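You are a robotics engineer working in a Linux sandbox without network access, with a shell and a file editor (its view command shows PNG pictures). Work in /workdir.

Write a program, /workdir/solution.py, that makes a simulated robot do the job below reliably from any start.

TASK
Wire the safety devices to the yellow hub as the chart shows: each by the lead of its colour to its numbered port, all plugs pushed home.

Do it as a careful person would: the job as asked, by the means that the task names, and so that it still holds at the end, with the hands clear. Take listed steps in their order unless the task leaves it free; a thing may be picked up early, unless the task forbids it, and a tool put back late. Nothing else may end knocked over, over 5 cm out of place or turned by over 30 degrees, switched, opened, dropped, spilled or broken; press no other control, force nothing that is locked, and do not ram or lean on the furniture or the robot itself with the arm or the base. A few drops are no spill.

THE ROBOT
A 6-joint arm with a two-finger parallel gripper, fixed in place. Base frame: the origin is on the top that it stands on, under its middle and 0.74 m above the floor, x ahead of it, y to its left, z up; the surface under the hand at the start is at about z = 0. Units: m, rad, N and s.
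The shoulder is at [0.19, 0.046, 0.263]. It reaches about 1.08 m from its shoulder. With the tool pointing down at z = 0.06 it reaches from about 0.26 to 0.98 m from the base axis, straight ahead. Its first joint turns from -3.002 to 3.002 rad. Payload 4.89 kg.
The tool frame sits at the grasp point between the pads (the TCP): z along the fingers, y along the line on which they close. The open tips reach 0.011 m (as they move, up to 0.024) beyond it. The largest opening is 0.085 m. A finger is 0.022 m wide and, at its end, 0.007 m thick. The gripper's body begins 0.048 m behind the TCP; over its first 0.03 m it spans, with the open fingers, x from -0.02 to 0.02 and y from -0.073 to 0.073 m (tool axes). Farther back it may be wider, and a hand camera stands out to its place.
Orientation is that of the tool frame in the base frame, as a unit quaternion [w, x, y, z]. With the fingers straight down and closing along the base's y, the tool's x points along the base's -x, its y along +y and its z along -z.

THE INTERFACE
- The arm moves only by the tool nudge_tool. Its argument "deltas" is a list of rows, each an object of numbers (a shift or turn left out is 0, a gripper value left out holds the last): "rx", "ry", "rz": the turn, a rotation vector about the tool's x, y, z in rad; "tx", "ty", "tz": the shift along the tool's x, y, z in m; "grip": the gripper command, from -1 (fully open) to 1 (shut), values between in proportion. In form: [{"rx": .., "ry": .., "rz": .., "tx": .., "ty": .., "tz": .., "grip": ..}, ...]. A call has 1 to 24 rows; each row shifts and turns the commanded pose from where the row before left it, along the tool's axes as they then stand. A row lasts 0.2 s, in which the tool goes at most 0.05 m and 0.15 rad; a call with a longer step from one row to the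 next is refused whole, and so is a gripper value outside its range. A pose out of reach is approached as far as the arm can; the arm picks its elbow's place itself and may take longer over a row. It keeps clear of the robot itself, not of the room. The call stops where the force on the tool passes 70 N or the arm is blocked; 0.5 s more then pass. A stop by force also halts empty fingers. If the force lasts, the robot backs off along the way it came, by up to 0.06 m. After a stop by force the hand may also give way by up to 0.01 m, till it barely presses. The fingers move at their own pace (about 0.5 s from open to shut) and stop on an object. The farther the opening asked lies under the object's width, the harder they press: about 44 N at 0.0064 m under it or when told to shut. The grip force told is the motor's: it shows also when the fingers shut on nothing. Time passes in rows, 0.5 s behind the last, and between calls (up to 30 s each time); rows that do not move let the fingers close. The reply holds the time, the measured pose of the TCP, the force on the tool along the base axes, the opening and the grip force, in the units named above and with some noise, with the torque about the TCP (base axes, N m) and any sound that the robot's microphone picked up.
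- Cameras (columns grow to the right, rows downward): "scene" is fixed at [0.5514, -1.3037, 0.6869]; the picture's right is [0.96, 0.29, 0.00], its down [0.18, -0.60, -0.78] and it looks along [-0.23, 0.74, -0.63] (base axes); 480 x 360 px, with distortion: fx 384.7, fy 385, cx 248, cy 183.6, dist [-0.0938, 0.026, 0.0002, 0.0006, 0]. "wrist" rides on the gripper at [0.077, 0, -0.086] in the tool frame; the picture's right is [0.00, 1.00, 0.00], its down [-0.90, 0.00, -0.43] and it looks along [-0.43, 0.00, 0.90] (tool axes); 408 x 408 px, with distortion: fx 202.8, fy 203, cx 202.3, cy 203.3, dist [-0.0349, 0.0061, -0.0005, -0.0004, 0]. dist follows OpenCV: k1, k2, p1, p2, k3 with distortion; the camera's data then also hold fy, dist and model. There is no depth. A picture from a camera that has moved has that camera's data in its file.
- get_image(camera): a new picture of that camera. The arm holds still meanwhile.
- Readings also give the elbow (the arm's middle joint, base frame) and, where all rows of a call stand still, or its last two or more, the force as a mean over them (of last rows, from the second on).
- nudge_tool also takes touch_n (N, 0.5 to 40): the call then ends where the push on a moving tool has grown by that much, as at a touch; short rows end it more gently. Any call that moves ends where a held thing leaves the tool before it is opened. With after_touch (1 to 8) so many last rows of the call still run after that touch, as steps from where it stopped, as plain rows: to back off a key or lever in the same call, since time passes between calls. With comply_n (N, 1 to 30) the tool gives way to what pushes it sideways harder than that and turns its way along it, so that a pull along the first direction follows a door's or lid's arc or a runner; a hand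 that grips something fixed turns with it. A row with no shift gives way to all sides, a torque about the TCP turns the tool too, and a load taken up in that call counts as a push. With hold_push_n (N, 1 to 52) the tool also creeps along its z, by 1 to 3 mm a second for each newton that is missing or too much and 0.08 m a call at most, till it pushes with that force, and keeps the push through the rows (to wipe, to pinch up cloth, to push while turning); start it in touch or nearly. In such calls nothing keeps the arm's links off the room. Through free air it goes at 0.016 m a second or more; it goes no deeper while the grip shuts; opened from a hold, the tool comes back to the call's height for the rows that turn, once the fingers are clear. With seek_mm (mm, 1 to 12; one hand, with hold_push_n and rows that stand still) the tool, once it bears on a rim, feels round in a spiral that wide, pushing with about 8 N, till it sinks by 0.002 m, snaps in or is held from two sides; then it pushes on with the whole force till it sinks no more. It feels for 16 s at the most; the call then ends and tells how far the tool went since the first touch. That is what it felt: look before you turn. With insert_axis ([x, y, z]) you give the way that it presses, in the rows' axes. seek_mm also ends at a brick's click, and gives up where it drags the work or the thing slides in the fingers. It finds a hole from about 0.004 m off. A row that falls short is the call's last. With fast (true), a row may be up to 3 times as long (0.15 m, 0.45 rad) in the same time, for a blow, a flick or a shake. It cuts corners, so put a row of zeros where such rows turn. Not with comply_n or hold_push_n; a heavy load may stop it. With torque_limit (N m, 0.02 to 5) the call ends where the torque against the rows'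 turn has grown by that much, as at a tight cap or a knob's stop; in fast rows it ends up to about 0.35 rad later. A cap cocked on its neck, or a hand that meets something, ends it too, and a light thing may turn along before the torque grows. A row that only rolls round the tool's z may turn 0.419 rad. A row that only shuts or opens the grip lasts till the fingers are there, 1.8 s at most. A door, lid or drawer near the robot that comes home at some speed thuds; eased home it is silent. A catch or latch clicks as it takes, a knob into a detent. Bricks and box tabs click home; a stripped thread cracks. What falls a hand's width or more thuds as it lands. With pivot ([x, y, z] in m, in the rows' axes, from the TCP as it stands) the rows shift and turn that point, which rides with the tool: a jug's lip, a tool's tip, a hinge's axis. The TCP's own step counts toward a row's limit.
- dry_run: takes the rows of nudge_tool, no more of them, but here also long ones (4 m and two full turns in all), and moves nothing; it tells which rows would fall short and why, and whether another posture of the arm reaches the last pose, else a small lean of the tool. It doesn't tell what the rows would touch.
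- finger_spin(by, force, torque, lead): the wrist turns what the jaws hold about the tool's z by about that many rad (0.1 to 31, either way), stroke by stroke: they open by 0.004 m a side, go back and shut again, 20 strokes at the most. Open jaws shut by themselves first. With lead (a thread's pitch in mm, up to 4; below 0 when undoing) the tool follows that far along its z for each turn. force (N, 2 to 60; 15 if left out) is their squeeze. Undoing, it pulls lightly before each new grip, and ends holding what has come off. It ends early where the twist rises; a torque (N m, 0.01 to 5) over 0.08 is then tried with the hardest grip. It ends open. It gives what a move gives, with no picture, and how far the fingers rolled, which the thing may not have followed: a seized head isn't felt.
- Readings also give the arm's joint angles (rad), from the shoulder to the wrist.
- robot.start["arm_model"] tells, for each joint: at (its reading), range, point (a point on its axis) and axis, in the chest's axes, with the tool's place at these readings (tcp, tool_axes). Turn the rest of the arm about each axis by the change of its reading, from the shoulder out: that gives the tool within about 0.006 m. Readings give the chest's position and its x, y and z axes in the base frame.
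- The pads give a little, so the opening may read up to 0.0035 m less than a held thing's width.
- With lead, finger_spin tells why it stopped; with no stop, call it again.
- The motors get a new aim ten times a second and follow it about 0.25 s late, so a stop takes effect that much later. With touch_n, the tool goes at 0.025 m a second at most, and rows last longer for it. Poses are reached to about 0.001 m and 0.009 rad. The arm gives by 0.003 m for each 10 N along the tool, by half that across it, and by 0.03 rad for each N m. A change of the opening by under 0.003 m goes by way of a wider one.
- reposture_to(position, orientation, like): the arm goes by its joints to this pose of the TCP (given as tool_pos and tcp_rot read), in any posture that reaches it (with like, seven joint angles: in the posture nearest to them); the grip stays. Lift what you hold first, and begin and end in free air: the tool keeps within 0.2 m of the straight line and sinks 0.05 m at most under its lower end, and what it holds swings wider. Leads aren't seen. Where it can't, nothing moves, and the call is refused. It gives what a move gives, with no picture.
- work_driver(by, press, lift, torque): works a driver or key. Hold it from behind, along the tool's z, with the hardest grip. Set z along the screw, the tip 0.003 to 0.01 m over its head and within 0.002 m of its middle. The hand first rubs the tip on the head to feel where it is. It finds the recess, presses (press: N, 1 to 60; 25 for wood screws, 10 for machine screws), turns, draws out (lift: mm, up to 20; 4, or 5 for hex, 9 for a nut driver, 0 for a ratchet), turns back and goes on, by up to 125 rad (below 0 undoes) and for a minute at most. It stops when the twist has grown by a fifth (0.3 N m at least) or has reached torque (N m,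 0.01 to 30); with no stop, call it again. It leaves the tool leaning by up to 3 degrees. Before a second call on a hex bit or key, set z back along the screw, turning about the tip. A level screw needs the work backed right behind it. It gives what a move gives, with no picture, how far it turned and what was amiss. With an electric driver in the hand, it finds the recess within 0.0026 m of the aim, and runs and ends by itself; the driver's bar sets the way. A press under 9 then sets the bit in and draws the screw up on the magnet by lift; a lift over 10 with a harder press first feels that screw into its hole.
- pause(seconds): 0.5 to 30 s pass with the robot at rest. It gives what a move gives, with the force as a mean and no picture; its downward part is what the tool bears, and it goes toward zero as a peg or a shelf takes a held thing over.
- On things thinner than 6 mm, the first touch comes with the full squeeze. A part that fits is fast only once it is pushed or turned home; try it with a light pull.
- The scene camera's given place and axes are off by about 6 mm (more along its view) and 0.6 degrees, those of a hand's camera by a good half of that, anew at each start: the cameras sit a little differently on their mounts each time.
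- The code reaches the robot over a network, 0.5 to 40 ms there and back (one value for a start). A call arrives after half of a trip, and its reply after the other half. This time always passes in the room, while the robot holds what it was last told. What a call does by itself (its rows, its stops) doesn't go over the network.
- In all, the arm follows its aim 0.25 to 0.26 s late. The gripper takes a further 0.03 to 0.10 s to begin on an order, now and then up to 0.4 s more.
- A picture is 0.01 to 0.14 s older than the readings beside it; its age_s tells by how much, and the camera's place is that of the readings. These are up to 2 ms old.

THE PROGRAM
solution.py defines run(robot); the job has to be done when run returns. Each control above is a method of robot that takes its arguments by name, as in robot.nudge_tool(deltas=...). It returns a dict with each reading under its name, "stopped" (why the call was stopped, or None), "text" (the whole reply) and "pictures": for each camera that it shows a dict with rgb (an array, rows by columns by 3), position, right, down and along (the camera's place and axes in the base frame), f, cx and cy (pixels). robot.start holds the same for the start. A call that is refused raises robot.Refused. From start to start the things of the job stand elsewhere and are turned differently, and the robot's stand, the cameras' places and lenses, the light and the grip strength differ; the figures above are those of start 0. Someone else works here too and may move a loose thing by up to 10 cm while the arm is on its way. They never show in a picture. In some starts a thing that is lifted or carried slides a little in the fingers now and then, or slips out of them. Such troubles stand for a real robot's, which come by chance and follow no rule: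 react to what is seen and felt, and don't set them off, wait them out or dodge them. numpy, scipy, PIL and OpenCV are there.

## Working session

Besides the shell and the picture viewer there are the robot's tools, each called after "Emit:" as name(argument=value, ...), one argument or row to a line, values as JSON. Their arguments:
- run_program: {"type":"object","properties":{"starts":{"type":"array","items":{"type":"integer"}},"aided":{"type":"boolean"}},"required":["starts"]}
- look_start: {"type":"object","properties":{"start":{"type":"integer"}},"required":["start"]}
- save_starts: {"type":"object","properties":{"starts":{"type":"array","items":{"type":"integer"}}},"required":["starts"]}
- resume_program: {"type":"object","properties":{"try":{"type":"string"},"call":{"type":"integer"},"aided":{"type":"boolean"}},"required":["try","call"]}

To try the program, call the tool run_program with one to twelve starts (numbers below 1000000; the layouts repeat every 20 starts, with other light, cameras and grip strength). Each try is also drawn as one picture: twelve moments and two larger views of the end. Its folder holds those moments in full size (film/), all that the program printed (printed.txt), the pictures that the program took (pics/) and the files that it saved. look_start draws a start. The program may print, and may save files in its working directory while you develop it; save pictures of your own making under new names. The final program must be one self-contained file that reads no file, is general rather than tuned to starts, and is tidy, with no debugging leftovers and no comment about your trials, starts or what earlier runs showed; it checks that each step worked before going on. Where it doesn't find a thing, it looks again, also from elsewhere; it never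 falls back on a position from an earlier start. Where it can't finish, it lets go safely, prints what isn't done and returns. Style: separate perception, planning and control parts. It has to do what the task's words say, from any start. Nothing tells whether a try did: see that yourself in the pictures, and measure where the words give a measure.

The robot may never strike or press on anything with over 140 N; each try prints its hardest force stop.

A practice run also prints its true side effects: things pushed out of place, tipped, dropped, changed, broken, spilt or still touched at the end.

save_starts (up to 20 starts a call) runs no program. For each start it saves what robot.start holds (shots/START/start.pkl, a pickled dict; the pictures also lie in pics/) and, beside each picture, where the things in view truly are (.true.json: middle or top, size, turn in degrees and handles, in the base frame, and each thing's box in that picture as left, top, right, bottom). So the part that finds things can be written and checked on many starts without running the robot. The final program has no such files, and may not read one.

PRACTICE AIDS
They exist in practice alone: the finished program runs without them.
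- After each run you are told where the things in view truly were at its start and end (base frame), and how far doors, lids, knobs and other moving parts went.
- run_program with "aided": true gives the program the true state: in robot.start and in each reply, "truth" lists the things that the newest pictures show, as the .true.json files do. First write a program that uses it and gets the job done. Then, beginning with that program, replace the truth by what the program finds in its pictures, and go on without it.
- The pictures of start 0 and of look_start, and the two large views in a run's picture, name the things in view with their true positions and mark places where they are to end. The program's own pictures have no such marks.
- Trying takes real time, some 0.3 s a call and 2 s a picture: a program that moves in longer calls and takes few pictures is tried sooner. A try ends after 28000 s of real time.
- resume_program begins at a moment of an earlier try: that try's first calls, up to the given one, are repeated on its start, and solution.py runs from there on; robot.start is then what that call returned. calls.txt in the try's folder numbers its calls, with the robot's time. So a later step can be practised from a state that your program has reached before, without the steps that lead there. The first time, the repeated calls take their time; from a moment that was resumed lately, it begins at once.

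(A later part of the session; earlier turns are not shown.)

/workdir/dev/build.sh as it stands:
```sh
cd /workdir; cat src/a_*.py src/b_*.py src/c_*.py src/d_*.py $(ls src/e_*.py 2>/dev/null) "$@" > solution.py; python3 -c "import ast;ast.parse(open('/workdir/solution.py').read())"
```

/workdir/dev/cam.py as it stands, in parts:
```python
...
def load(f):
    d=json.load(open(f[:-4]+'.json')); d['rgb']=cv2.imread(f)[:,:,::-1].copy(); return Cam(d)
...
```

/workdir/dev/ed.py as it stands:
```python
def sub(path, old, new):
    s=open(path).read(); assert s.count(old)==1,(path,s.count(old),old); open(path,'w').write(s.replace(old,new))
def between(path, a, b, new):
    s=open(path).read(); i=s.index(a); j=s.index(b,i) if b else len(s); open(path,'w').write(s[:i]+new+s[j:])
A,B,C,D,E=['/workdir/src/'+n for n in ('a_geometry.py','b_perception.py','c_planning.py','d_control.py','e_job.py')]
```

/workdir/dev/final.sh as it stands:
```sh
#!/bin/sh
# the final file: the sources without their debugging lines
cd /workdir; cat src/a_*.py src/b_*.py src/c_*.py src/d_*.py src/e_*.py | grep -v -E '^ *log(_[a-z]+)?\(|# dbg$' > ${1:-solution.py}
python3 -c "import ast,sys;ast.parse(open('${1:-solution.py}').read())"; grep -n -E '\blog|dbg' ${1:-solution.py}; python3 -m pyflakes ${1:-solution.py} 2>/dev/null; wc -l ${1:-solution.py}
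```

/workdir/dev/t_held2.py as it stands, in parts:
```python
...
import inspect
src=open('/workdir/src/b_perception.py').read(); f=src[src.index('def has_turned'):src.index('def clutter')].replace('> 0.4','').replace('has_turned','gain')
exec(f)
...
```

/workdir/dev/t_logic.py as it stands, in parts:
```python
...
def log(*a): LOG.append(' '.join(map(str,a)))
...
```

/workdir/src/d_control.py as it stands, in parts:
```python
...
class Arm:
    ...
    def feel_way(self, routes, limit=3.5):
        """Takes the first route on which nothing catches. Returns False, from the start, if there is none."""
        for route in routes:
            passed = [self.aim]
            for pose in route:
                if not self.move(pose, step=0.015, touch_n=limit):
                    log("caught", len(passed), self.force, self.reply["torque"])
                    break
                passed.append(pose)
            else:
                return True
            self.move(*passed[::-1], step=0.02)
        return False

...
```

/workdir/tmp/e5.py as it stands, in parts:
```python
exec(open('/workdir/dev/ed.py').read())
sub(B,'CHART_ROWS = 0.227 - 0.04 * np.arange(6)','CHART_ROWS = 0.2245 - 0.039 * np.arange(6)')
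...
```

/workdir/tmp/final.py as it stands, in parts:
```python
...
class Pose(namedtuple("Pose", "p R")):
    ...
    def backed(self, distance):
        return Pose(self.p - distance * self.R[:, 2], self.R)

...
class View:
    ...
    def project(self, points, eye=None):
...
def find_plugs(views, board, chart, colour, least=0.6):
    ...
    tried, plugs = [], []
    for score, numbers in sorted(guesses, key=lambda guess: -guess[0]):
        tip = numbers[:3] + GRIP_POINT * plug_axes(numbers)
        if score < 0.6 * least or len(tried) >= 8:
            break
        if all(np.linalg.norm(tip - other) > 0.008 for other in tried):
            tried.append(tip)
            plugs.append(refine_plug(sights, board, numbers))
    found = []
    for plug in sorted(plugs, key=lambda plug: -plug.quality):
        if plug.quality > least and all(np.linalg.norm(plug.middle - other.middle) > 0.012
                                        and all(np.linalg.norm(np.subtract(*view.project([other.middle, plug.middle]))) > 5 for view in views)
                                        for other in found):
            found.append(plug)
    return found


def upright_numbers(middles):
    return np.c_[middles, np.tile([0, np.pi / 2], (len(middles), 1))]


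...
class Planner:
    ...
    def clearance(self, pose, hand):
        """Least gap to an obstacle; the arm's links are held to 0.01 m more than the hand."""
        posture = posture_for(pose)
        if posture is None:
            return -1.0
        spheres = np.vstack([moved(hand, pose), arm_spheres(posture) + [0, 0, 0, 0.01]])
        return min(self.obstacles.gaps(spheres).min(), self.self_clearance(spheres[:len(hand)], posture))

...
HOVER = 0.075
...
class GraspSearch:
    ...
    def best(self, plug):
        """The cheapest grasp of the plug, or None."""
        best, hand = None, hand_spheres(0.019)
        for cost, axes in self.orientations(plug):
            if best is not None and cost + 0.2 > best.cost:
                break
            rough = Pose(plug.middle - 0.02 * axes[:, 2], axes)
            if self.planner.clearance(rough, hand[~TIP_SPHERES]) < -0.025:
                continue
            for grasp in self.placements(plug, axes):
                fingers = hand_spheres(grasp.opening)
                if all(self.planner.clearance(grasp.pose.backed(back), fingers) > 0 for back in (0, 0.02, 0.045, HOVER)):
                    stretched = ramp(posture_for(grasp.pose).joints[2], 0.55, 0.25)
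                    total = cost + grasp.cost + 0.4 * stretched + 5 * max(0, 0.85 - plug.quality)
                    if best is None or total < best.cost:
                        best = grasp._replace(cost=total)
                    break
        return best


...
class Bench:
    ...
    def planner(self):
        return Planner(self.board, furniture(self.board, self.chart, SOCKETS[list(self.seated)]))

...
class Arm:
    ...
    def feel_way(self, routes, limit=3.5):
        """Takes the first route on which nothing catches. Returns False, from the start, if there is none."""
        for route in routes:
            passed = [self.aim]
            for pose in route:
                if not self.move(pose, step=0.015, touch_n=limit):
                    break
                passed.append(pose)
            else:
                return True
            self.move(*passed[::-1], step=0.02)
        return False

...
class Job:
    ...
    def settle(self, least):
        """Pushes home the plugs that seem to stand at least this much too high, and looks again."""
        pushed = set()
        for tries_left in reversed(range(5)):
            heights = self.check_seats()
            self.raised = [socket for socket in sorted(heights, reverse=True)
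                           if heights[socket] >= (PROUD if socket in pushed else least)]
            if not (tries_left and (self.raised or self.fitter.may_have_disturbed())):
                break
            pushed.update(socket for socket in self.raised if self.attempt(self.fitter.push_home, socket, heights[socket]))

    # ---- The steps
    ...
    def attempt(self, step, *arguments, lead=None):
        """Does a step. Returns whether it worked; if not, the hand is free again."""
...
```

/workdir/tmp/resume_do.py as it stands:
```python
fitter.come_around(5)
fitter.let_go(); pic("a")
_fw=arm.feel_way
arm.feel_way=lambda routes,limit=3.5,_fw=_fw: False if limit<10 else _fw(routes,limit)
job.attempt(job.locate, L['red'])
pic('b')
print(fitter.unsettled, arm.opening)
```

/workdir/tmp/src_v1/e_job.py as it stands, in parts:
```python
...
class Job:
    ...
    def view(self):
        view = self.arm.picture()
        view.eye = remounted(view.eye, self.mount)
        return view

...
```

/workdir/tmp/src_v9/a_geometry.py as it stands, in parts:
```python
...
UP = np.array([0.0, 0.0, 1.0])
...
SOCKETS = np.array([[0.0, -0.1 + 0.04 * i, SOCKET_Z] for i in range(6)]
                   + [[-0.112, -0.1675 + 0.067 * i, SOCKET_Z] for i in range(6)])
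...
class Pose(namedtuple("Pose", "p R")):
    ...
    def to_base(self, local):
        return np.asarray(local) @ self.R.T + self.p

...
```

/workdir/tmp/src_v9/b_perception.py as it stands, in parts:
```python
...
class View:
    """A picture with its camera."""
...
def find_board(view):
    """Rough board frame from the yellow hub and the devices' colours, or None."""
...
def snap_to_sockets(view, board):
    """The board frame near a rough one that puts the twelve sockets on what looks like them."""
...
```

```bash
cd /workdir; cat > tmp/e1.py <<'EOF'
exec(open('/workdir/dev/ed.py').read())
between(B,'''    found = []
    for plug in sorted(plugs, key=lambda plug: -plug.quality):''','def upright_numbers','''    return distinct([plug for plug in plugs if plug.quality > least], views)


def distinct(plugs, views):
    """The plugs, best seen first, without those that are a better one over again in space or in a view."""
    def is_same(a, b):
        apart = [np.linalg.norm(np.subtract(*view.project([a.middle, b.middle]))) for view in views]
        return np.linalg.norm(a.middle - b.middle) <= 0.012 or min(apart) <= 5

    kept = []
    for plug in sorted(plugs, key=lambda plug: -plug.quality):
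        if not any(is_same(plug, other) for other in kept):
            kept.append(plug)
    return kept


''')
sub(E,'''            pushed.update(socket for socket in self.raised if self.attempt(self.fitter.push_home, socket, heights[socket]))
''','''            for socket in self.raised:
                if self.attempt(self.fitter.push_home, socket, heights[socket]):
                    pushed.add(socket)
''')
sub(C,'''                if all(self.planner.clearance(grasp.pose.backed(back), fingers) > 0 for back in (0, 0.02, 0.045, HOVER)):
''','''                approach = [grasp.pose.backed(back) for back in (0, 0.02, 0.045, HOVER)]
                if all(self.planner.clearance(pose, fingers) > 0 for pose in approach):
''')
sub(D,'''                    log("caught", len(passed), self.force, self.reply["torque"])''','''                    log("caught", len(passed), self.force, limit)''')
sub(D,'''"""Takes the first route on which nothing catches. Returns False, from the start, if there is none."""''','''"""Takes the first route on which nothing catches. If there is none, it comes back and returns False."""''')
sub(E,'''                self.fitter.push_home''','''                self.fitter.push_home''') if 0 else None
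EOF
python3 tmp/e1.py; sh dev/final.sh tmp/final.py; awk 'length>120{print FILENAME": "FNR": "length}' tmp/final.py; python3 - <<'EOF'
import ast,re,collections
s=open('/workdir/tmp/final.py').read()
t=ast.parse(s)
names=[]
for n in ast.walk(t):
    if isinstance(n,(ast.FunctionDef,ast.ClassDef)): names.append(n.name)
for n in t.body:
    if isinstance(n,ast.Assign):
        for x in ast.walk(n.targets[0]):
            if isinstance(x,ast.Name): names.append(x.id)
    if isinstance(n,(ast.Import,ast.ImportFrom)): names+= [a.asname or a.name for a in n.names]
print([n for n in set(names) if len(re.findall(r'\b'+n+r'\b',s))<2])
# locals assigned but never read
for f in ast.walk(t):
    if isinstance(f,ast.FunctionDef):
        st={x.id for x in ast.walk(f) if isinstance(x,ast.Name) and isinstance(x.ctx,ast.Store)}|{a.arg for a in f.args.args}
        ld={x.id for x in ast.walk(f) if isinstance(x,ast.Name) and isinstance(x.ctx,ast.Load)}
        u=st-ld-{'_','self'}
        if u: print(f.name,u)
print(set(re.findall(r'self\.(\w+) =',s))-{a for a in re.findall(r'\.(\w+)\b(?! =)',s)})
EOF
grep -n -i -E 'start [0-9]|trial|earlier|debug|todo' tmp/final.py | head; grep -n -B3 -A3 'if known and quality' tmp/final.py; cp -r src tmp/src_v10; sh dev/build.sh && timeout 500 python3 dev/t_logic.py 'range(0,20,5)' 0.004 | tail -8
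```

```text
569:        shade = np.log(view.rgb + 0.1)
619:        return np.exp(weights @ np.log(np.maximum(values, 0) + 0.06) / weights.sum())
2088 tmp/final.py
['run']
set()
273:        trials = best + random.standard_normal((count, len(best))) @ root.T
274:        trials[0] = best
275:        scores = score(trials)
277:        offsets = trials[top] - best
279:        best, best_score = trials[top[0]], scores[top[0]]
678:    def score(trials):
679:        return joint_score(sights, board, trials)
682:    numbers, _ = climb(lambda trials: joint_score(sights, board, trials, True), numbers, steps, 4, 120)
759:    trials = grid(shifts, (-0.0005, 0.0005), shifts, rad(np.arange(-45, 46, 3)))
762:    numbers = np.c_[tool.to_base(held.middle + trials[:, :3]), np.full(len(trials), towards), slope + trials[:, 3]]
1939-        for socket, lead in {**dict(bench.goals()), **bench.seated}.items():
1940-            quality, height = fit_seated(views, bench.place(socket), lead.colour)
1941-            known = socket in bench.seated
1942:            if known and quality > (0.55 if lead.colour == "white" else 0.48):
1943-                heights[socket] = height
1944-            elif known:
1945-                del bench.seated[socket]
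0 12 sim 670 real 5 pics 107 unreach 0 {} 
5 12 sim 796 real 16 pics 125 unreach 0 {} 
10 12 sim 631 real 7 pics 102 unreach 0 {} 
15 12 sim 561 real 4 pics 94 unreach 0 {} 
```

```bash
cd /workdir; sh dev/final.sh; cp solution.py tmp/final_v10.py
```

```text
569:        shade = np.log(view.rgb + 0.1)
619:        return np.exp(weights @ np.log(np.maximum(values, 0) + 0.06) / weights.sum())
2088 solution.py
```

Emit:
run_program(
  starts=[120,121,123,126,128,129,131,134,135,136,137,139],
)

```text
start 120: the program ran to its end; ended at 835 s after 434 calls; force stops 0; side effects: none; picture: runs/045_start120/film.png
truly, at the start (base frame, m): red lead middle [0.292, -0.932, 0.003]; red plug middle [0.406, -0.896, 0.007], turned 118.0 degrees; red plug middle [0.386, -0.858, 0.007], turned 118.0 degrees; green lead middle [0.289, -0.238, 0.003]; green plug middle [0.401, -0.264, 0.007], turned 78.0 degrees; green plug middle [0.41, -0.223, 0.007], turned 78.0 degrees; blue lead middle [0.102, -0.9, 0.003]; blue plug middle [0.216, -0.863, 0.007], turned 118.0 degrees; blue plug middle [0.196, -0.826, 0.007], turned 118.0 degrees; orange lead middle [0.303, -0.004, 0.003]; orange plug middle [0.394, -0.083, 0.007], turned 59.0 degrees; orange plug middle [0.415, -0.047, 0.007], turned 59.0 degrees; white lead middle [0.257, -0.74, 0.003]; white plug middle [0.372, -0.766, 0.007], turned 81.0 degrees; white plug middle [0.378, -0.725, 0.007], turned 81.0 degrees; purple lead middle [0.225, -0.161, 0.003]
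truly, at the end (base frame, m): red lead middle [0.241, -0.638, 0.154]; red plug middle [0.292, -0.57, 0.055], turned 42.0 degrees; red plug middle [0.18, -0.677, 0.055], turned 87.0 degrees; green lead middle [0.211, -0.542, 0.149]; green plug middle [0.292, -0.49, 0.055], turned 92.0 degrees; green plug middle [0.18, -0.61, 0.055], turned 108.0 degrees; blue lead middle [0.196, -0.618, 0.128]; blue plug middle [0.292, -0.61, 0.055], turned 30.0 degrees; blue plug middle [0.181, -0.543, 0.055], turned 88.0 degrees; orange lead middle [0.203, -0.402, 0.141]; orange plug middle [0.18, -0.476, 0.055], turned 88.0 degrees; orange plug middle [0.292, -0.41, 0.055], turned 109.0 degrees; white lead middle [0.197, -0.494, 0.125]; white plug middle [0.18, -0.41, 0.055], turned 34.0 degrees; white plug middle [0.291, -0.53, 0.055], turned 89.0 degrees; purple lead middle [0.246, -0.383, 0.153]

start 121: the program ran to its end; ended at 1446 s after 698 calls; force stops 0; side effects: none; picture: runs/045_start121/film.png
truly, at the start (base frame, m): red lead middle [0.072, -0.91, 0.003]; red plug middle [0.187, -0.942, 0.007], turned 85.0 degrees; red plug middle [0.191, -0.9, 0.007], turned 85.0 degrees; green lead middle [0.258, -0.293, 0.01]; green plug middle [0.376, -0.318, 0.008], turned 91.0 degrees; green plug middle [0.374, -0.276, 0.007], turned 92.0 degrees; blue lead middle [0.239, -0.896, 0.003]; blue plug middle [0.359, -0.892, 0.007], turned 102.0 degrees; blue plug middle [0.351, -0.851, 0.007], turned 102.0 degrees; orange lead middle [0.231, -0.096, 0.003]; orange plug middle [0.35, -0.077, 0.007], turned 109.0 degrees; orange plug middle [0.336, -0.038, 0.007], turned 109.0 degrees; white lead middle [0.118, -0.798, 0.003]; white plug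 middle [0.237, -0.815, 0.007], turned 92.0 degrees; white plug middle [0.236, -0.773, 0.007], turned 92.0 degrees; purple lead middle [0.287, -0.222, 0.003]
truly, at the end (base frame, m): red lead middle [0.22, -0.635, 0.143]; red plug middle [0.291, -0.57, 0.055], turned 121.0 degrees; red plug middle [0.18, -0.677, 0.055], turned 88.0 degrees; green lead middle [0.254, -0.579, 0.108]; green plug middle [0.292, -0.49, 0.055], turned 88.0 degrees; green plug middle [0.18, -0.61, 0.055], turned 91.0 degrees; blue lead middle [0.213, -0.617, 0.12]; blue plug middle [0.291, -0.61, 0.055], turned -30.0 degrees; blue plug middle [0.18, -0.544, 0.055], turned 92.0 degrees; orange lead middle [0.2, -0.407, 0.14]; orange plug middle [0.18, -0.477, 0.055], turned 93.0 degrees; orange plug middle [0.292, -0.41, 0.055], turned 132.0 degrees; white lead middle [0.199, -0.497, 0.121]; white plug middle [0.18, -0.409, 0.055], turned 45.0 degrees; white plug middle [0.292, -0.53, 0.055], turned 88.0 degrees; purple lead middle [0.241, -0.39, 0.154]

start 123: the program ran to its end; ended at 1115 s after 560 calls; force stops 0; side effects: none; picture: runs/045_start123/film.png
truly, at the start (base frame, m): red lead middle [0.812, -0.39, 0.003]; red plug middle [0.912, -0.324, 0.007], turned 134.0 degrees; red plug middle [0.883, -0.294, 0.007], turned 134.0 degrees; green lead middle [0.391, 0.032, 0.003]; green plug middle [0.481, 0.112, 0.007], turned 142.0 degrees; green plug middle [0.448, 0.138, 0.007], turned 142.0 degrees; blue lead middle [0.68, -0.579, 0.003]; blue plug middle [0.765, -0.494, 0.007], turned 145.0 degrees; blue plug middle [0.73, -0.47, 0.007], turned 145.0 degrees; orange lead middle [0.204, 0.145, 0.003]; orange plug middle [0.321, 0.173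, 0.007], turned 113.0 degrees; orange plug middle [0.304, 0.212, 0.007], turned 113.0 degrees; white lead middle [0.637, -0.471, 0.003]; white plug middle [0.717, -0.381, 0.007], turned 148.0 degrees; white plug middle [0.681, -0.359, 0.007], turned 148.0 degrees; purple lead middle [0.25, -0.014, 0.003]
truly, at the end (base frame, m): red lead middle [0.619, -0.28, 0.155]; red plug middle [0.61, -0.196, 0.055], turned 86.0 degrees; red plug middle [0.607, -0.351, 0.055], turned 136.0 degrees; green lead middle [0.524, -0.232, 0.149]; green plug middle [0.553, -0.14, 0.055], turned 138.0 degrees; green plug middle [0.559, -0.304, 0.055], turned -167.0 degrees; blue lead middle [0.573, -0.285, 0.149]; blue plug middle [0.638, -0.225, 0.055], turned 85.0 degrees; blue plug middle [0.512, -0.257, 0.055], turned 134.0 degrees; orange lead middle [0.515, -0.163, 0.117]; orange plug middle [0.496, -0.083, 0.055], turned -4.0 degrees; orange plug middle [0.465, -0.209, 0.055], turned 135.0 degrees; white lead middle [0.485, -0.185, 0.084]; white plug middle [0.581, -0.168, 0.055], turned 135.0 degrees; white plug middle [0.417, -0.162, 0.055], turned 180.0 degrees; purple lead middle [0.439, -0.167, 0.094]

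start 126: the program ran to its end; ended at 851 s after 452 calls; force stops 0; side effects: none; picture: runs/045_start126/film.png
truly, at the start (base frame, m): red lead middle [0.834, -0.476, 0.003]; red plug middle [0.949, -0.452, 0.007], turned 114.0 degrees; red plug middle [0.936, -0.412, 0.007], turned 113.0 degrees; green lead middle [0.396, 0.006, 0.007]; green plug middle [0.496, 0.09, 0.007], turned 163.0 degrees; green plug middle [0.448, 0.056, 0.007], turned 157.0 degrees; blue lead middle [0.746, -0.519, 0.006]; blue plug middle [0.825, -0.429, 0.007], turned 148.0 degrees; blue plug middle [0.792, -0.409, 0.008], turned 148.0 degrees; orange lead middle [0.188, -0.011, 0.003]; orange plug middle [0.233, 0.1, 0.007], turned 168.0 degrees; orange plug middle [0.192, 0.109, 0.007], turned 168.0 degrees; white lead middle [0.785, -0.396, 0.003]; white plug middle [0.852, -0.297, 0.007], turned 156.0 degrees; white plug middle [0.814, -0.28, 0.007], turned 156.0 degrees; purple lead middle [0.289, -0.004, 0.003]
truly, at the end (base frame, m): red lead middle [0.602, -0.277, 0.155]; red plug middle [0.61, -0.196, 0.055], turned 91.0 degrees; red plug middle [0.606, -0.352, 0.055], turned 135.0 degrees; green lead middle [0.527, -0.228, 0.115]; green plug middle [0.553, -0.14, 0.055], turned 140.0 degrees; green plug middle [0.558, -0.305, 0.055], turned 90.0 degrees; blue lead middle [0.551, -0.201, 0.105]; blue plug middle [0.512, -0.257, 0.055], turned 134.0 degrees; blue plug middle [0.638, -0.224, 0.055], turned 139.0 degrees; orange lead middle [0.427, -0.132, 0.125]; orange plug middle [0.496, -0.083, 0.055], turned 45.0 degrees; orange plug middle [0.464, -0.209, 0.055], turned 135.0 degrees; white lead middle [0.529, -0.179, 0.094];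 white plug middle [0.417, -0.162, 0.055], turned 46.0 degrees; white plug middle [0.581, -0.168, 0.055], turned 136.0 degrees; purple lead middle [0.441, -0.099, 0.155]

start 128: the program ran to its end; ended at 3505 s after 1609 calls; force stops 0; side effects: none; picture: runs/045_start128/film.png
truly, at the start (base frame, m): red lead middle [0.125, -0.868, 0.003]; red plug middle [0.217, -0.944, 0.007], turned 61.0 degrees; red plug middle [0.238, -0.908, 0.007], turned 61.0 degrees; green lead middle [0.168, -0.239, 0.003]; green plug middle [0.283, -0.273, 0.007], turned 84.0 degrees; green plug middle [0.287, -0.231, 0.007], turned 84.0 degrees; blue lead middle [0.289, -0.786, 0.004]; blue plug middle [0.404, -0.823, 0.007], turned 85.0 degrees; blue plug middle [0.407, -0.781, 0.007], turned 85.0 degrees; orange lead middle [0.202, -0.098, 0.003]; orange plug middle [0.321, -0.084, 0.007], turned 107.0 degrees; orange plug middle [0.308, -0.044, 0.007], turned 107.0 degrees; white lead middle [0.172, -0.777, 0.003]; white plug middle [0.292, -0.772, 0.007], turned 103.0 degrees; white plug middle [0.282, -0.731, 0.007], turned 103.0 degrees; purple lead middle [0.28, -0.194, 0.003]
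truly, at the end (base frame, m): red lead middle [0.229, -0.62, 0.15]; red plug middle [0.291, -0.57, 0.055], turned -38.0 degrees; red plug middle [0.179, -0.677, 0.055], turned 89.0 degrees; green lead middle [0.211, -0.532, 0.143]; green plug middle [0.291, -0.49, 0.055], turned 90.0 degrees; green plug middle [0.179, -0.61, 0.055], turned 90.0 degrees; blue lead middle [0.23, -0.521, 0.086]; blue plug middle [0.179, -0.543, 0.055], turned 88.0 degrees; blue plug middle [0.291, -0.61, 0.055], turned 93.0 degrees; orange lead middle [0.188, -0.396, 0.097]; orange plug middle [0.179, -0.476, 0.055], turned 89.0 degrees; orange plug middle [0.29, -0.409, 0.055], turned 139.0 degrees; white lead middle [0.252, -0.484, 0.07]; white plug middle [0.291, -0.53, 0.055], turned 91.0 degrees; white plug middle [0.178, -0.409, 0.055], turned 136.0 degrees; purple lead middle [0.203, -0.402, 0.087]
Not done: the white lead is not plugged into SCANNER.
Not done: the white lead is not plugged into port 3.

start 129: the program ran to its end; ended at 963 s after 466 calls; force stops 0; side effects: none; picture: runs/045_start129/film.png
truly, at the start (base frame, m): red lead middle [0.821, -0.619, 0.003]; red plug middle [0.859, -0.505, 0.007], turned 172.0 degrees; red plug middle [0.817, -0.499, 0.007], turned 172.0 degrees; green lead middle [0.285, -0.122, 0.003]; green plug middle [0.364, -0.028, 0.007], turned 165.0 degrees; green plug middle [0.324, -0.017, 0.007], turned 165.0 degrees; blue lead middle [0.727, -0.523, 0.005]; blue plug middle [0.806, -0.432, 0.007], turned 150.0 degrees; blue plug middle [0.77, -0.41, 0.007], turned 150.0 degrees; orange lead middle [0.177, 0.183, 0.003]; orange plug middle [0.296, 0.198, 0.007], turned 107.0 degrees; orange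 plug middle [0.284, 0.238, 0.007], turned 107.0 degrees; white lead middle [0.748, -0.439, 0.003]; white plug middle [0.824, -0.346, 0.007], turned 151.0 degrees; white plug middle [0.788, -0.326, 0.007], turned 151.0 degrees; purple lead middle [0.348, 0.06, 0.003]
truly, at the end (base frame, m): red lead middle [0.589, -0.277, 0.151]; red plug middle [0.609, -0.196, 0.055], turned 89.0 degrees; red plug middle [0.607, -0.352, 0.055], turned 133.0 degrees; green lead middle [0.528, -0.227, 0.152]; green plug middle [0.553, -0.14, 0.055], turned 137.0 degrees; green plug middle [0.559, -0.304, 0.055], turned 88.0 degrees; blue lead middle [0.543, -0.212, 0.14]; blue plug middle [0.512, -0.257, 0.055], turned 135.0 degrees; blue plug middle [0.638, -0.224, 0.055], turned 135.0 degrees; orange lead middle [0.452, -0.175, 0.07]; orange plug middle [0.496, -0.083, 0.055], turned 93.0 degrees; orange plug middle [0.464, -0.21, 0.055], turned 135.0 degrees; white lead middle [0.527, -0.179, 0.102]; white plug middle [0.417, -0.162, 0.055], turned 88.0 degrees; white plug middle [0.581, -0.168, 0.055], turned 136.0 degrees; purple lead middle [0.442, -0.102, 0.152]

start 131: the program ran to its end; ended at 871 s after 441 calls; force stops 0; side effects: none; picture: runs/045_start131/film.png
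truly, at the start (base frame, m): red lead middle [0.799, -0.392, 0.003]; red plug middle [0.881, -0.321, 0.007], turned 122.0 degrees; red plug middle [0.858, -0.286, 0.007], turned 122.0 degrees; green lead middle [0.443, -0.045, 0.021]; green plug middle [0.538, 0.015, 0.007], turned 137.0 degrees; green plug middle [0.507, 0.043, 0.007], turned 137.0 degrees; blue lead middle [0.727, -0.315, 0.003]; blue plug middle [0.823, -0.253, 0.007], turned 122.0 degrees; blue plug middle [0.801, -0.217, 0.007], turned 122.0 degrees; orange lead middle [0.265, 0.118, 0.003]; orange plug middle [0.333, 0.216, 0.007], turned 155.0 degrees; orange plug middle [0.295, 0.234, 0.007], turned 155.0 degrees; white lead middle [0.68, -0.43, 0.003]; white plug middle [0.784, -0.37, 0.007], turned 130.0 degrees; white plug middle [0.757, -0.338, 0.007], turned 130.0 degrees; purple lead middle [0.287, -0.034, 0.003]
truly, at the end (base frame, m): red lead middle [0.651, -0.3, 0.113]; red plug middle [0.61, -0.196, 0.055], turned 90.0 degrees; red plug middle [0.606, -0.351, 0.055], turned 136.0 degrees; green lead middle [0.547, -0.233, 0.139]; green plug middle [0.553, -0.14, 0.055], turned 135.0 degrees; green plug middle [0.559, -0.305, 0.055], turned 135.0 degrees; blue lead middle [0.601, -0.306, 0.096]; blue plug middle [0.638, -0.224, 0.055], turned 138.0 degrees; blue plug middle [0.512, -0.257, 0.055], turned 135.0 degrees; orange lead middle [0.422, -0.147, 0.127]; orange plug middle [0.465, -0.209, 0.055], turned 137.0 degrees; orange plug middle [0.497, -0.083, 0.055], turned 175.0 degrees; white lead middle [0.484, -0.189, 0.11]; white plug middle [0.581, -0.168, 0.055], turned 136.0 degrees; white plug middle [0.417, -0.162, 0.055], turned -93.0 degrees; purple lead middle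 [0.417, -0.089, 0.106]

start 134: the program ran to its end; ended at 1085 s after 519 calls; force stops 0; side effects: none; picture: runs/045_start134/film.png
truly, at the start (base frame, m): red lead middle [0.826, -0.508, 0.003]; red plug middle [0.934, -0.457, 0.007], turned 125.0 degrees; red plug middle [0.91, -0.423, 0.007], turned 125.0 degrees; green lead middle [0.23, -0.11, 0.003]; green plug middle [0.343, -0.07, 0.007], turned 120.0 degrees; green plug middle [0.322, -0.033, 0.007], turned 120.0 degrees; blue lead middle [0.801, -0.353, 0.003]; blue plug middle [0.828, -0.247, 0.007], turned 159.0 degrees; blue plug middle [0.789, -0.232, 0.007], turned 159.0 degrees; orange lead middle [0.17, 0.052, 0.003]; orange plug middle [0.243, 0.147, 0.007], turned 152.0 degrees; orange plug middle [0.206, 0.166, 0.007], turned 152.0 degrees; white lead middle [0.662, -0.44, 0.003]; white plug middle [0.767, -0.381, 0.007], turned 130.0 degrees; white plug middle [0.74, -0.349, 0.007], turned 130.0 degrees; purple lead middle [0.397, 0.02, 0.003]
truly, at the end (base frame, m): red lead middle [0.637, -0.29, 0.145]; red plug middle [0.61, -0.196, 0.055], turned 88.0 degrees; red plug middle [0.606, -0.352, 0.055], turned 134.0 degrees; green lead middle [0.508, -0.222, 0.144]; green plug middle [0.559, -0.304, 0.055], turned 93.0 degrees; green plug middle [0.553, -0.14, 0.055], turned 136.0 degrees; blue lead middle [0.604, -0.302, 0.106]; blue plug middle [0.638, -0.224, 0.055], turned 138.0 degrees; blue plug middle [0.512, -0.257, 0.055], turned 135.0 degrees; orange lead middle [0.447, -0.18, 0.085]; orange plug middle [0.496, -0.083, 0.055], turned 60.0 degrees; orange plug middle [0.464, -0.209, 0.055], turned 138.0 degrees; white lead middle [0.491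, -0.211, 0.122]; white plug middle [0.417, -0.162, 0.055], turned 91.0 degrees; white plug middle [0.581, -0.168, 0.055], turned 137.0 degrees; purple lead middle [0.456, -0.079, 0.139]

start 135: the program ran to its end; ended at 852 s after 425 calls; force stops 0; side effects: none; picture: runs/045_start135/film.png
truly, at the start (base frame, m): red lead middle [0.295, -0.844, 0.011]; red plug middle [0.411, -0.83, 0.007], turned 103.0 degrees; red plug middle [0.402, -0.789, 0.007], turned 103.0 degrees; green lead middle [0.281, -0.303, 0.008]; green plug middle [0.399, -0.332, 0.007], turned 91.0 degrees; green plug middle [0.398, -0.29, 0.007], turned 91.0 degrees; blue lead middle [0.089, -0.891, 0.003]; blue plug middle [0.208, -0.875, 0.007], turned 107.0 degrees; blue plug middle [0.195, -0.835, 0.007], turned 107.0 degrees; orange lead middle [0.281, -0.072, 0.003]; orange plug middle [0.39, -0.122, 0.007], turned 75.0 degrees; orange plug middle [0.401, -0.081, 0.007], turned 75.0 degrees; white lead middle [0.212, -0.778, 0.003]; white plug middle [0.32, -0.832, 0.007], turned 73.0 degrees; white plug middle [0.332, -0.792, 0.007], turned 73.0 degrees; purple lead middle [0.221, -0.247, 0.003]
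truly, at the end (base frame, m): red lead middle [0.244, -0.634, 0.152]; red plug middle [0.292, -0.57, 0.055], turned 42.0 degrees; red plug middle [0.179, -0.677, 0.055], turned 92.0 degrees; green lead middle [0.214, -0.536, 0.148]; green plug middle [0.291, -0.49, 0.055], turned 91.0 degrees; green plug middle [0.179, -0.61, 0.055], turned 109.0 degrees; blue lead middle [0.195, -0.618, 0.121]; blue plug middle [0.291, -0.61, 0.055], turned -4.0 degrees; blue plug middle [0.18, -0.543, 0.055], turned 91.0 degrees; orange lead middle [0.207, -0.408, 0.151]; orange plug middle [0.179, -0.476, 0.055], turned 91.0 degrees; orange plug middle [0.291, -0.41, 0.055], turned 98.0 degrees; white lead middle [0.198, -0.497, 0.122]; white plug middle [0.179, -0.409, 0.055], turned 50.0 degrees; white plug middle [0.291, -0.529, 0.055], turned 90.0 degrees; purple lead middle [0.244, -0.383, 0.154]

start 136: the program ran to its end; ended at 877 s after 462 calls; force stops 0; side effects: none; picture: runs/045_start136/film.png
truly, at the start (base frame, m): red lead middle [0.192, -0.959, 0.003]; red plug middle [0.309, -0.985, 0.007], turned 88.0 degrees; red plug middle [0.31, -0.943, 0.007], turned 88.0 degrees; green lead middle [0.297, -0.262, 0.004]; green plug middle [0.386, -0.341, 0.007], turned 56.0 degrees; green plug middle [0.409, -0.306, 0.007], turned 56.0 degrees; blue lead middle [0.269, -0.841, 0.003]; blue plug middle [0.389, -0.853, 0.007], turned 94.0 degrees; blue plug middle [0.385, -0.811, 0.007], turned 94.0 degrees; orange lead middle [0.3, -0.138, 0.003]; orange plug middle [0.415, -0.102, 0.007], turned 117.0 degrees; orange plug middle [0.395, -0.065, 0.007], turned 117.0 degrees; white lead middle [0.147, -0.821, 0.004]; white plug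 middle [0.267, -0.808, 0.008], turned 106.0 degrees; white plug middle [0.255, -0.767, 0.007], turned 107.0 degrees; purple lead middle [0.295, -0.262, 0.008]
truly, at the end (base frame, m): red lead middle [0.241, -0.64, 0.153]; red plug middle [0.292, -0.57, 0.055], turned 46.0 degrees; red plug middle [0.18, -0.677, 0.055], turned 88.0 degrees; green lead middle [0.208, -0.536, 0.148]; green plug middle [0.291, -0.491, 0.055], turned 90.0 degrees; green plug middle [0.18, -0.61, 0.055], turned 134.0 degrees; blue lead middle [0.204, -0.61, 0.148]; blue plug middle [0.292, -0.61, 0.055], turned 49.0 degrees; blue plug middle [0.179, -0.543, 0.055], turned 90.0 degrees; orange lead middle [0.198, -0.406, 0.139]; orange plug middle [0.18, -0.477, 0.055], turned 90.0 degrees; orange plug middle [0.292, -0.41, 0.055], turned 136.0 degrees; white lead middle [0.198, -0.495, 0.123]; white plug middle [0.18, -0.409, 0.055], turned 34.0 degrees; white plug middle [0.291, -0.53, 0.055], turned 90.0 degrees; purple lead middle [0.256, -0.37, 0.144]

start 137: the program ran to its end; ended at 844 s after 421 calls; force stops 0; side effects: none; picture: runs/045_start137/film.png
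truly, at the start (base frame, m): red lead middle [0.795, -0.582, 0.003]; red plug middle [0.879, -0.498, 0.007], turned 145.0 degrees; red plug middle [0.845, -0.474, 0.007], turned 145.0 degrees; green lead middle [0.386, -0.024, 0.007]; green plug middle [0.484, 0.051, 0.008], turned 135.0 degrees; green plug middle [0.451, 0.072, 0.007], turned 138.0 degrees; blue lead middle [0.79, -0.39, 0.003]; blue plug middle [0.868, -0.299, 0.007], turned 150.0 degrees; blue plug middle [0.832, -0.278, 0.007], turned 150.0 degrees; orange lead middle [0.244, 0.087, 0.003]; orange plug middle [0.324, 0.176, 0.007], turned 148.0 degrees; orange plug middle [0.288, 0.198, 0.007], turned 148.0 degrees; white lead middle [0.644, -0.407, 0.003]; white plug middle [0.747, -0.37, 0.007], turned 102.0 degrees; white plug middle [0.738, -0.329, 0.007], turned 102.0 degrees; purple lead middle [0.38, 0.038, 0.006]
truly, at the end (base frame, m): red lead middle [0.626, -0.284, 0.152]; red plug middle [0.609, -0.197, 0.055], turned 91.0 degrees; red plug middle [0.606, -0.352, 0.055], turned 136.0 degrees; green lead middle [0.532, -0.226, 0.158]; green plug middle [0.553, -0.14, 0.055], turned -7.0 degrees; green plug middle [0.559, -0.304, 0.055], turned -43.0 degrees; blue lead middle [0.579, -0.284, 0.153]; blue plug middle [0.638, -0.224, 0.055], turned 131.0 degrees; blue plug middle [0.512, -0.257, 0.055], turned 136.0 degrees; orange lead middle [0.431, -0.146, 0.143]; orange plug middle [0.464, -0.21, 0.055], turned 149.0 degrees; orange plug middle [0.497, -0.083, 0.055], turned 176.0 degrees; white lead middle [0.489, -0.208, 0.124]; white plug middle [0.417, -0.162, 0.055], turned 133.0 degrees; white plug middle [0.581, -0.168, 0.055], turned 137.0 degrees; purple lead middle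 [0.439, -0.097, 0.152]

start 139: the program ran to its end; ended at 959 s after 505 calls; force stops 0; side effects: none; picture: runs/045_start139/film.png
truly, at the start (base frame, m): red lead middle [0.087, -0.908, 0.003]; red plug middle [0.181, -0.982, 0.007], turned 62.0 degrees; red plug middle [0.2, -0.944, 0.007], turned 62.0 degrees; green lead middle [0.293, -0.212, 0.009]; green plug middle [0.404, -0.254, 0.007], turned 78.0 degrees; green plug middle [0.413, -0.213, 0.007], turned 78.0 degrees; blue lead middle [0.11, -0.815, 0.003]; blue plug middle [0.215, -0.872, 0.007], turned 72.0 degrees; blue plug middle [0.229, -0.832, 0.007], turned 72.0 degrees; orange lead middle [0.27, -0.116, 0.003]; orange plug middle [0.39, -0.109, 0.007], turned 103.0 degrees; orange plug middle [0.38, -0.068, 0.007], turned 103.0 degrees; white lead middle [0.264, -0.716, 0.009]; white plug middle [0.38, -0.699, 0.007], turned 105.0 degrees; white plug middle [0.374, -0.666, 0.008], turned 104.0 degrees; purple lead middle [0.218, -0.207, 0.003]
truly, at the end (base frame, m): red lead middle [0.219, -0.63, 0.156]; red plug middle [0.293, -0.57, 0.055], turned 44.0 degrees; red plug middle [0.18, -0.677, 0.055], turned 90.0 degrees; green lead middle [0.216, -0.541, 0.152]; green plug middle [0.292, -0.49, 0.055], turned 91.0 degrees; green plug middle [0.18, -0.61, 0.055], turned 107.0 degrees; blue lead middle [0.206, -0.619, 0.137]; blue plug middle [0.292, -0.61, 0.055], turned 42.0 degrees; blue plug middle [0.18, -0.543, 0.055], turned 90.0 degrees; orange lead middle [0.206, -0.42, 0.155]; orange plug middle [0.18, -0.476, 0.055], turned 89.0 degrees; orange plug middle [0.292, -0.41, 0.055], turned 61.0 degrees; white lead middle [0.2, -0.498, 0.126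]; white plug middle [0.179, -0.41, 0.055], turned 45.0 degrees; white plug middle [0.291, -0.53, 0.055], turned 88.0 degrees; purple lead middle [0.215, -0.411, 0.109]
```

```bash
cd /workdir; ls runs/045_start128 | head; ls runs/045_start128/pics | tail -4; python3 - <<'EOF'
import glob,cv2,numpy as np
ims=[]
for d in sorted(glob.glob('/workdir/runs/045_*')):
    f=sorted(glob.glob(d+'/pics/*wrist.png'))
    im=cv2.imread(f[-2])[60:250,50:370]; im=cv2.resize(im,None,fx=1.5,fy=1.5,interpolation=cv2.INTER_CUBIC)
    cv2.putText(im,d[-3:],(5,20),0,0.7,(0,0,255),2); ims.append(im)
cv2.imwrite('/workdir/tmp/show.png',np.vstack([np.hstack(ims[i:i+3]) for i in range(0,12,3)]))
EOF
```

```text
calls.txt
film
film.png
pics
printed.txt
solution.py
997_wrist.json
997_wrist.png
999_wrist.json
999_wrist.png
```

View /workdir/tmp/show.png

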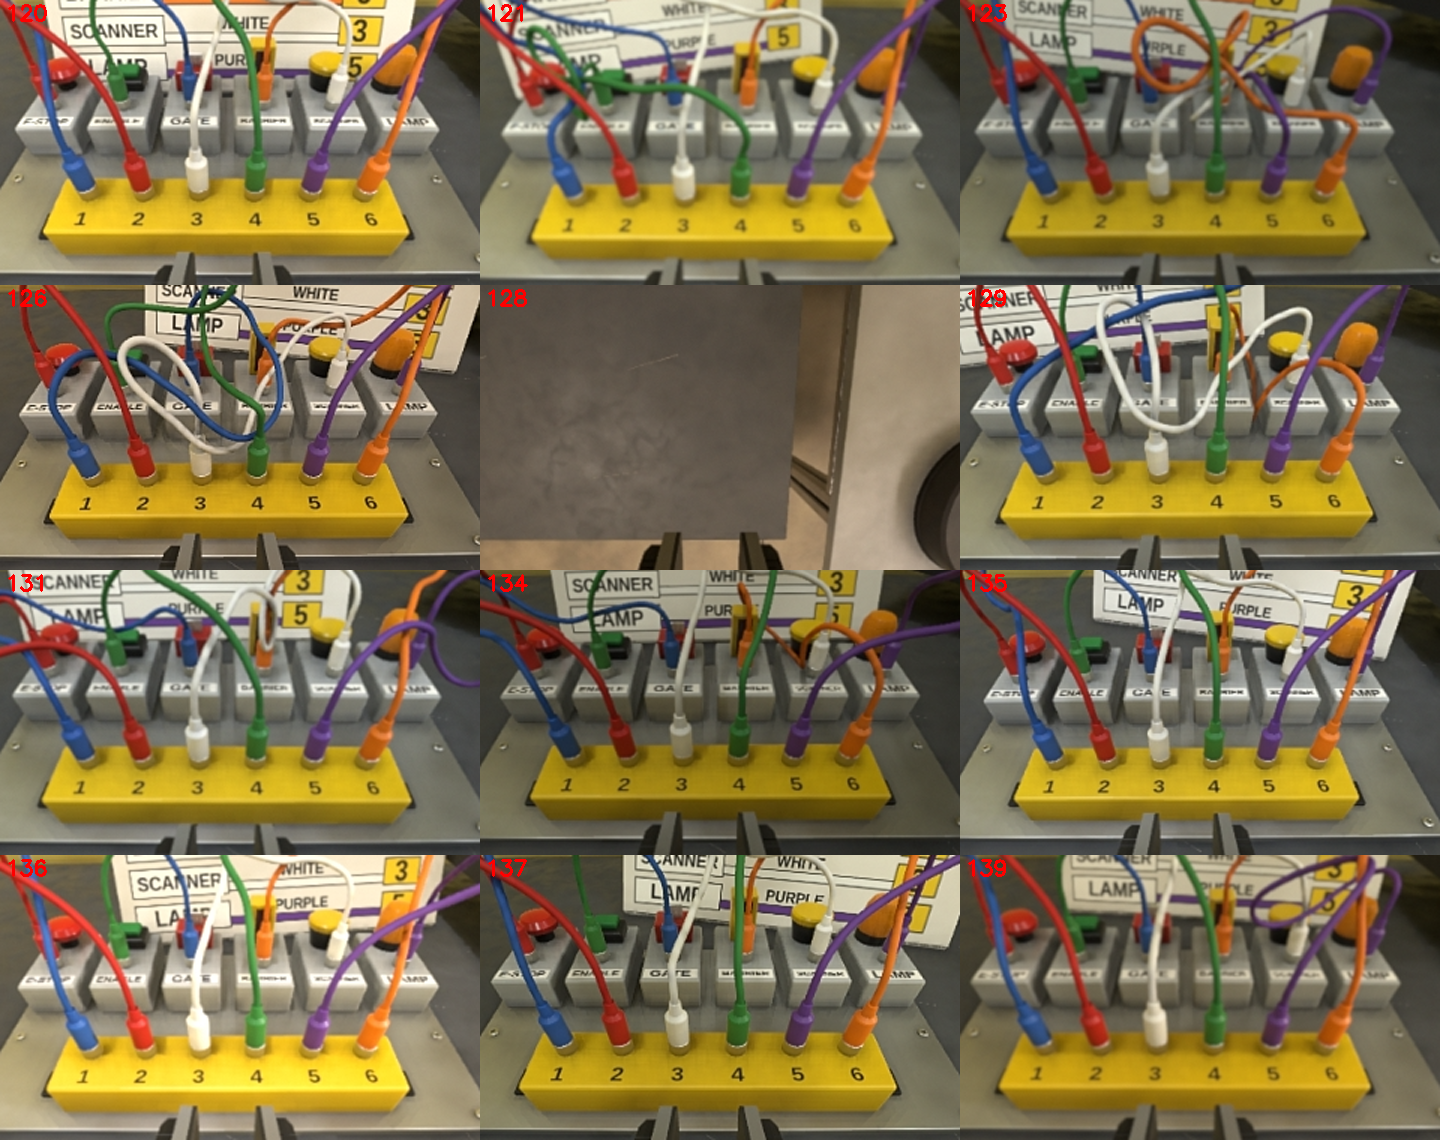

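```bash
cd /workdir; cat > dev/ends.py <<'EOF'
# ends.py run : close views of the purple plugs (port 5 and LAMP) in the last three pictures of each try
import glob,cv2,sys,json,os,numpy as np
exec(open('/workdir/src/a_geometry.py').read()); exec(open('/workdir/src/b_perception.py').read())
rows=[]
for d in sorted(glob.glob('/workdir/runs/%s_*'%sys.argv[1])):
    f=sorted(glob.glob(d+'/pics/*wrist.png'),key=lambda p:int(os.path.basename(p).split('_')[0]))[-3:]
    V=[]
    for p in f:
        j=json.load(open(p[:-3]+'json')); j['rgb']=cv2.imread(p)[:,:,::-1]; V.append(View(j))
    b=find_board(V[1]); b=snap_to_sockets(V[1],b)
    t=[]
    for s in (4,11):
        for v in V:
            c=v.project(b.to_base(SOCKETS[s]+0.018*UP)); r=26 if s<6 else 20
            im=cv2.getRectSubPix((v.rgb[:,:,::-1]*255).astype(np.uint8),(int(1.3*r),2*r),tuple(map(float,c)))
            t.append(cv2.resize(im,(120,184),interpolation=cv2.INTER_CUBIC))
    im=np.hstack(t); cv2.putText(im,d.split('start')[1],(3,18),0,0.6,(0,0,255),2); rows.append(im)
if len(rows)%2: rows.append(rows[0]*0)
cv2.imwrite('/workdir/tmp/show.png',np.vstack([np.hstack(rows[i:i+2]) for i in range(0,len(rows),2)]))
EOF
python3 dev/ends.py 045; cp tmp/show.png tmp/show_a.png; f=$(ls runs/045_start128/pics/*wrist.png | sort -t/ -k4 -n | tail -3); echo $f; python3 tmp/sh.py 3 $f
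```

```text
runs/045_start128/pics/1678_wrist.png runs/045_start128/pics/1681_wrist.png runs/045_start128/pics/1684_wrist.png
```

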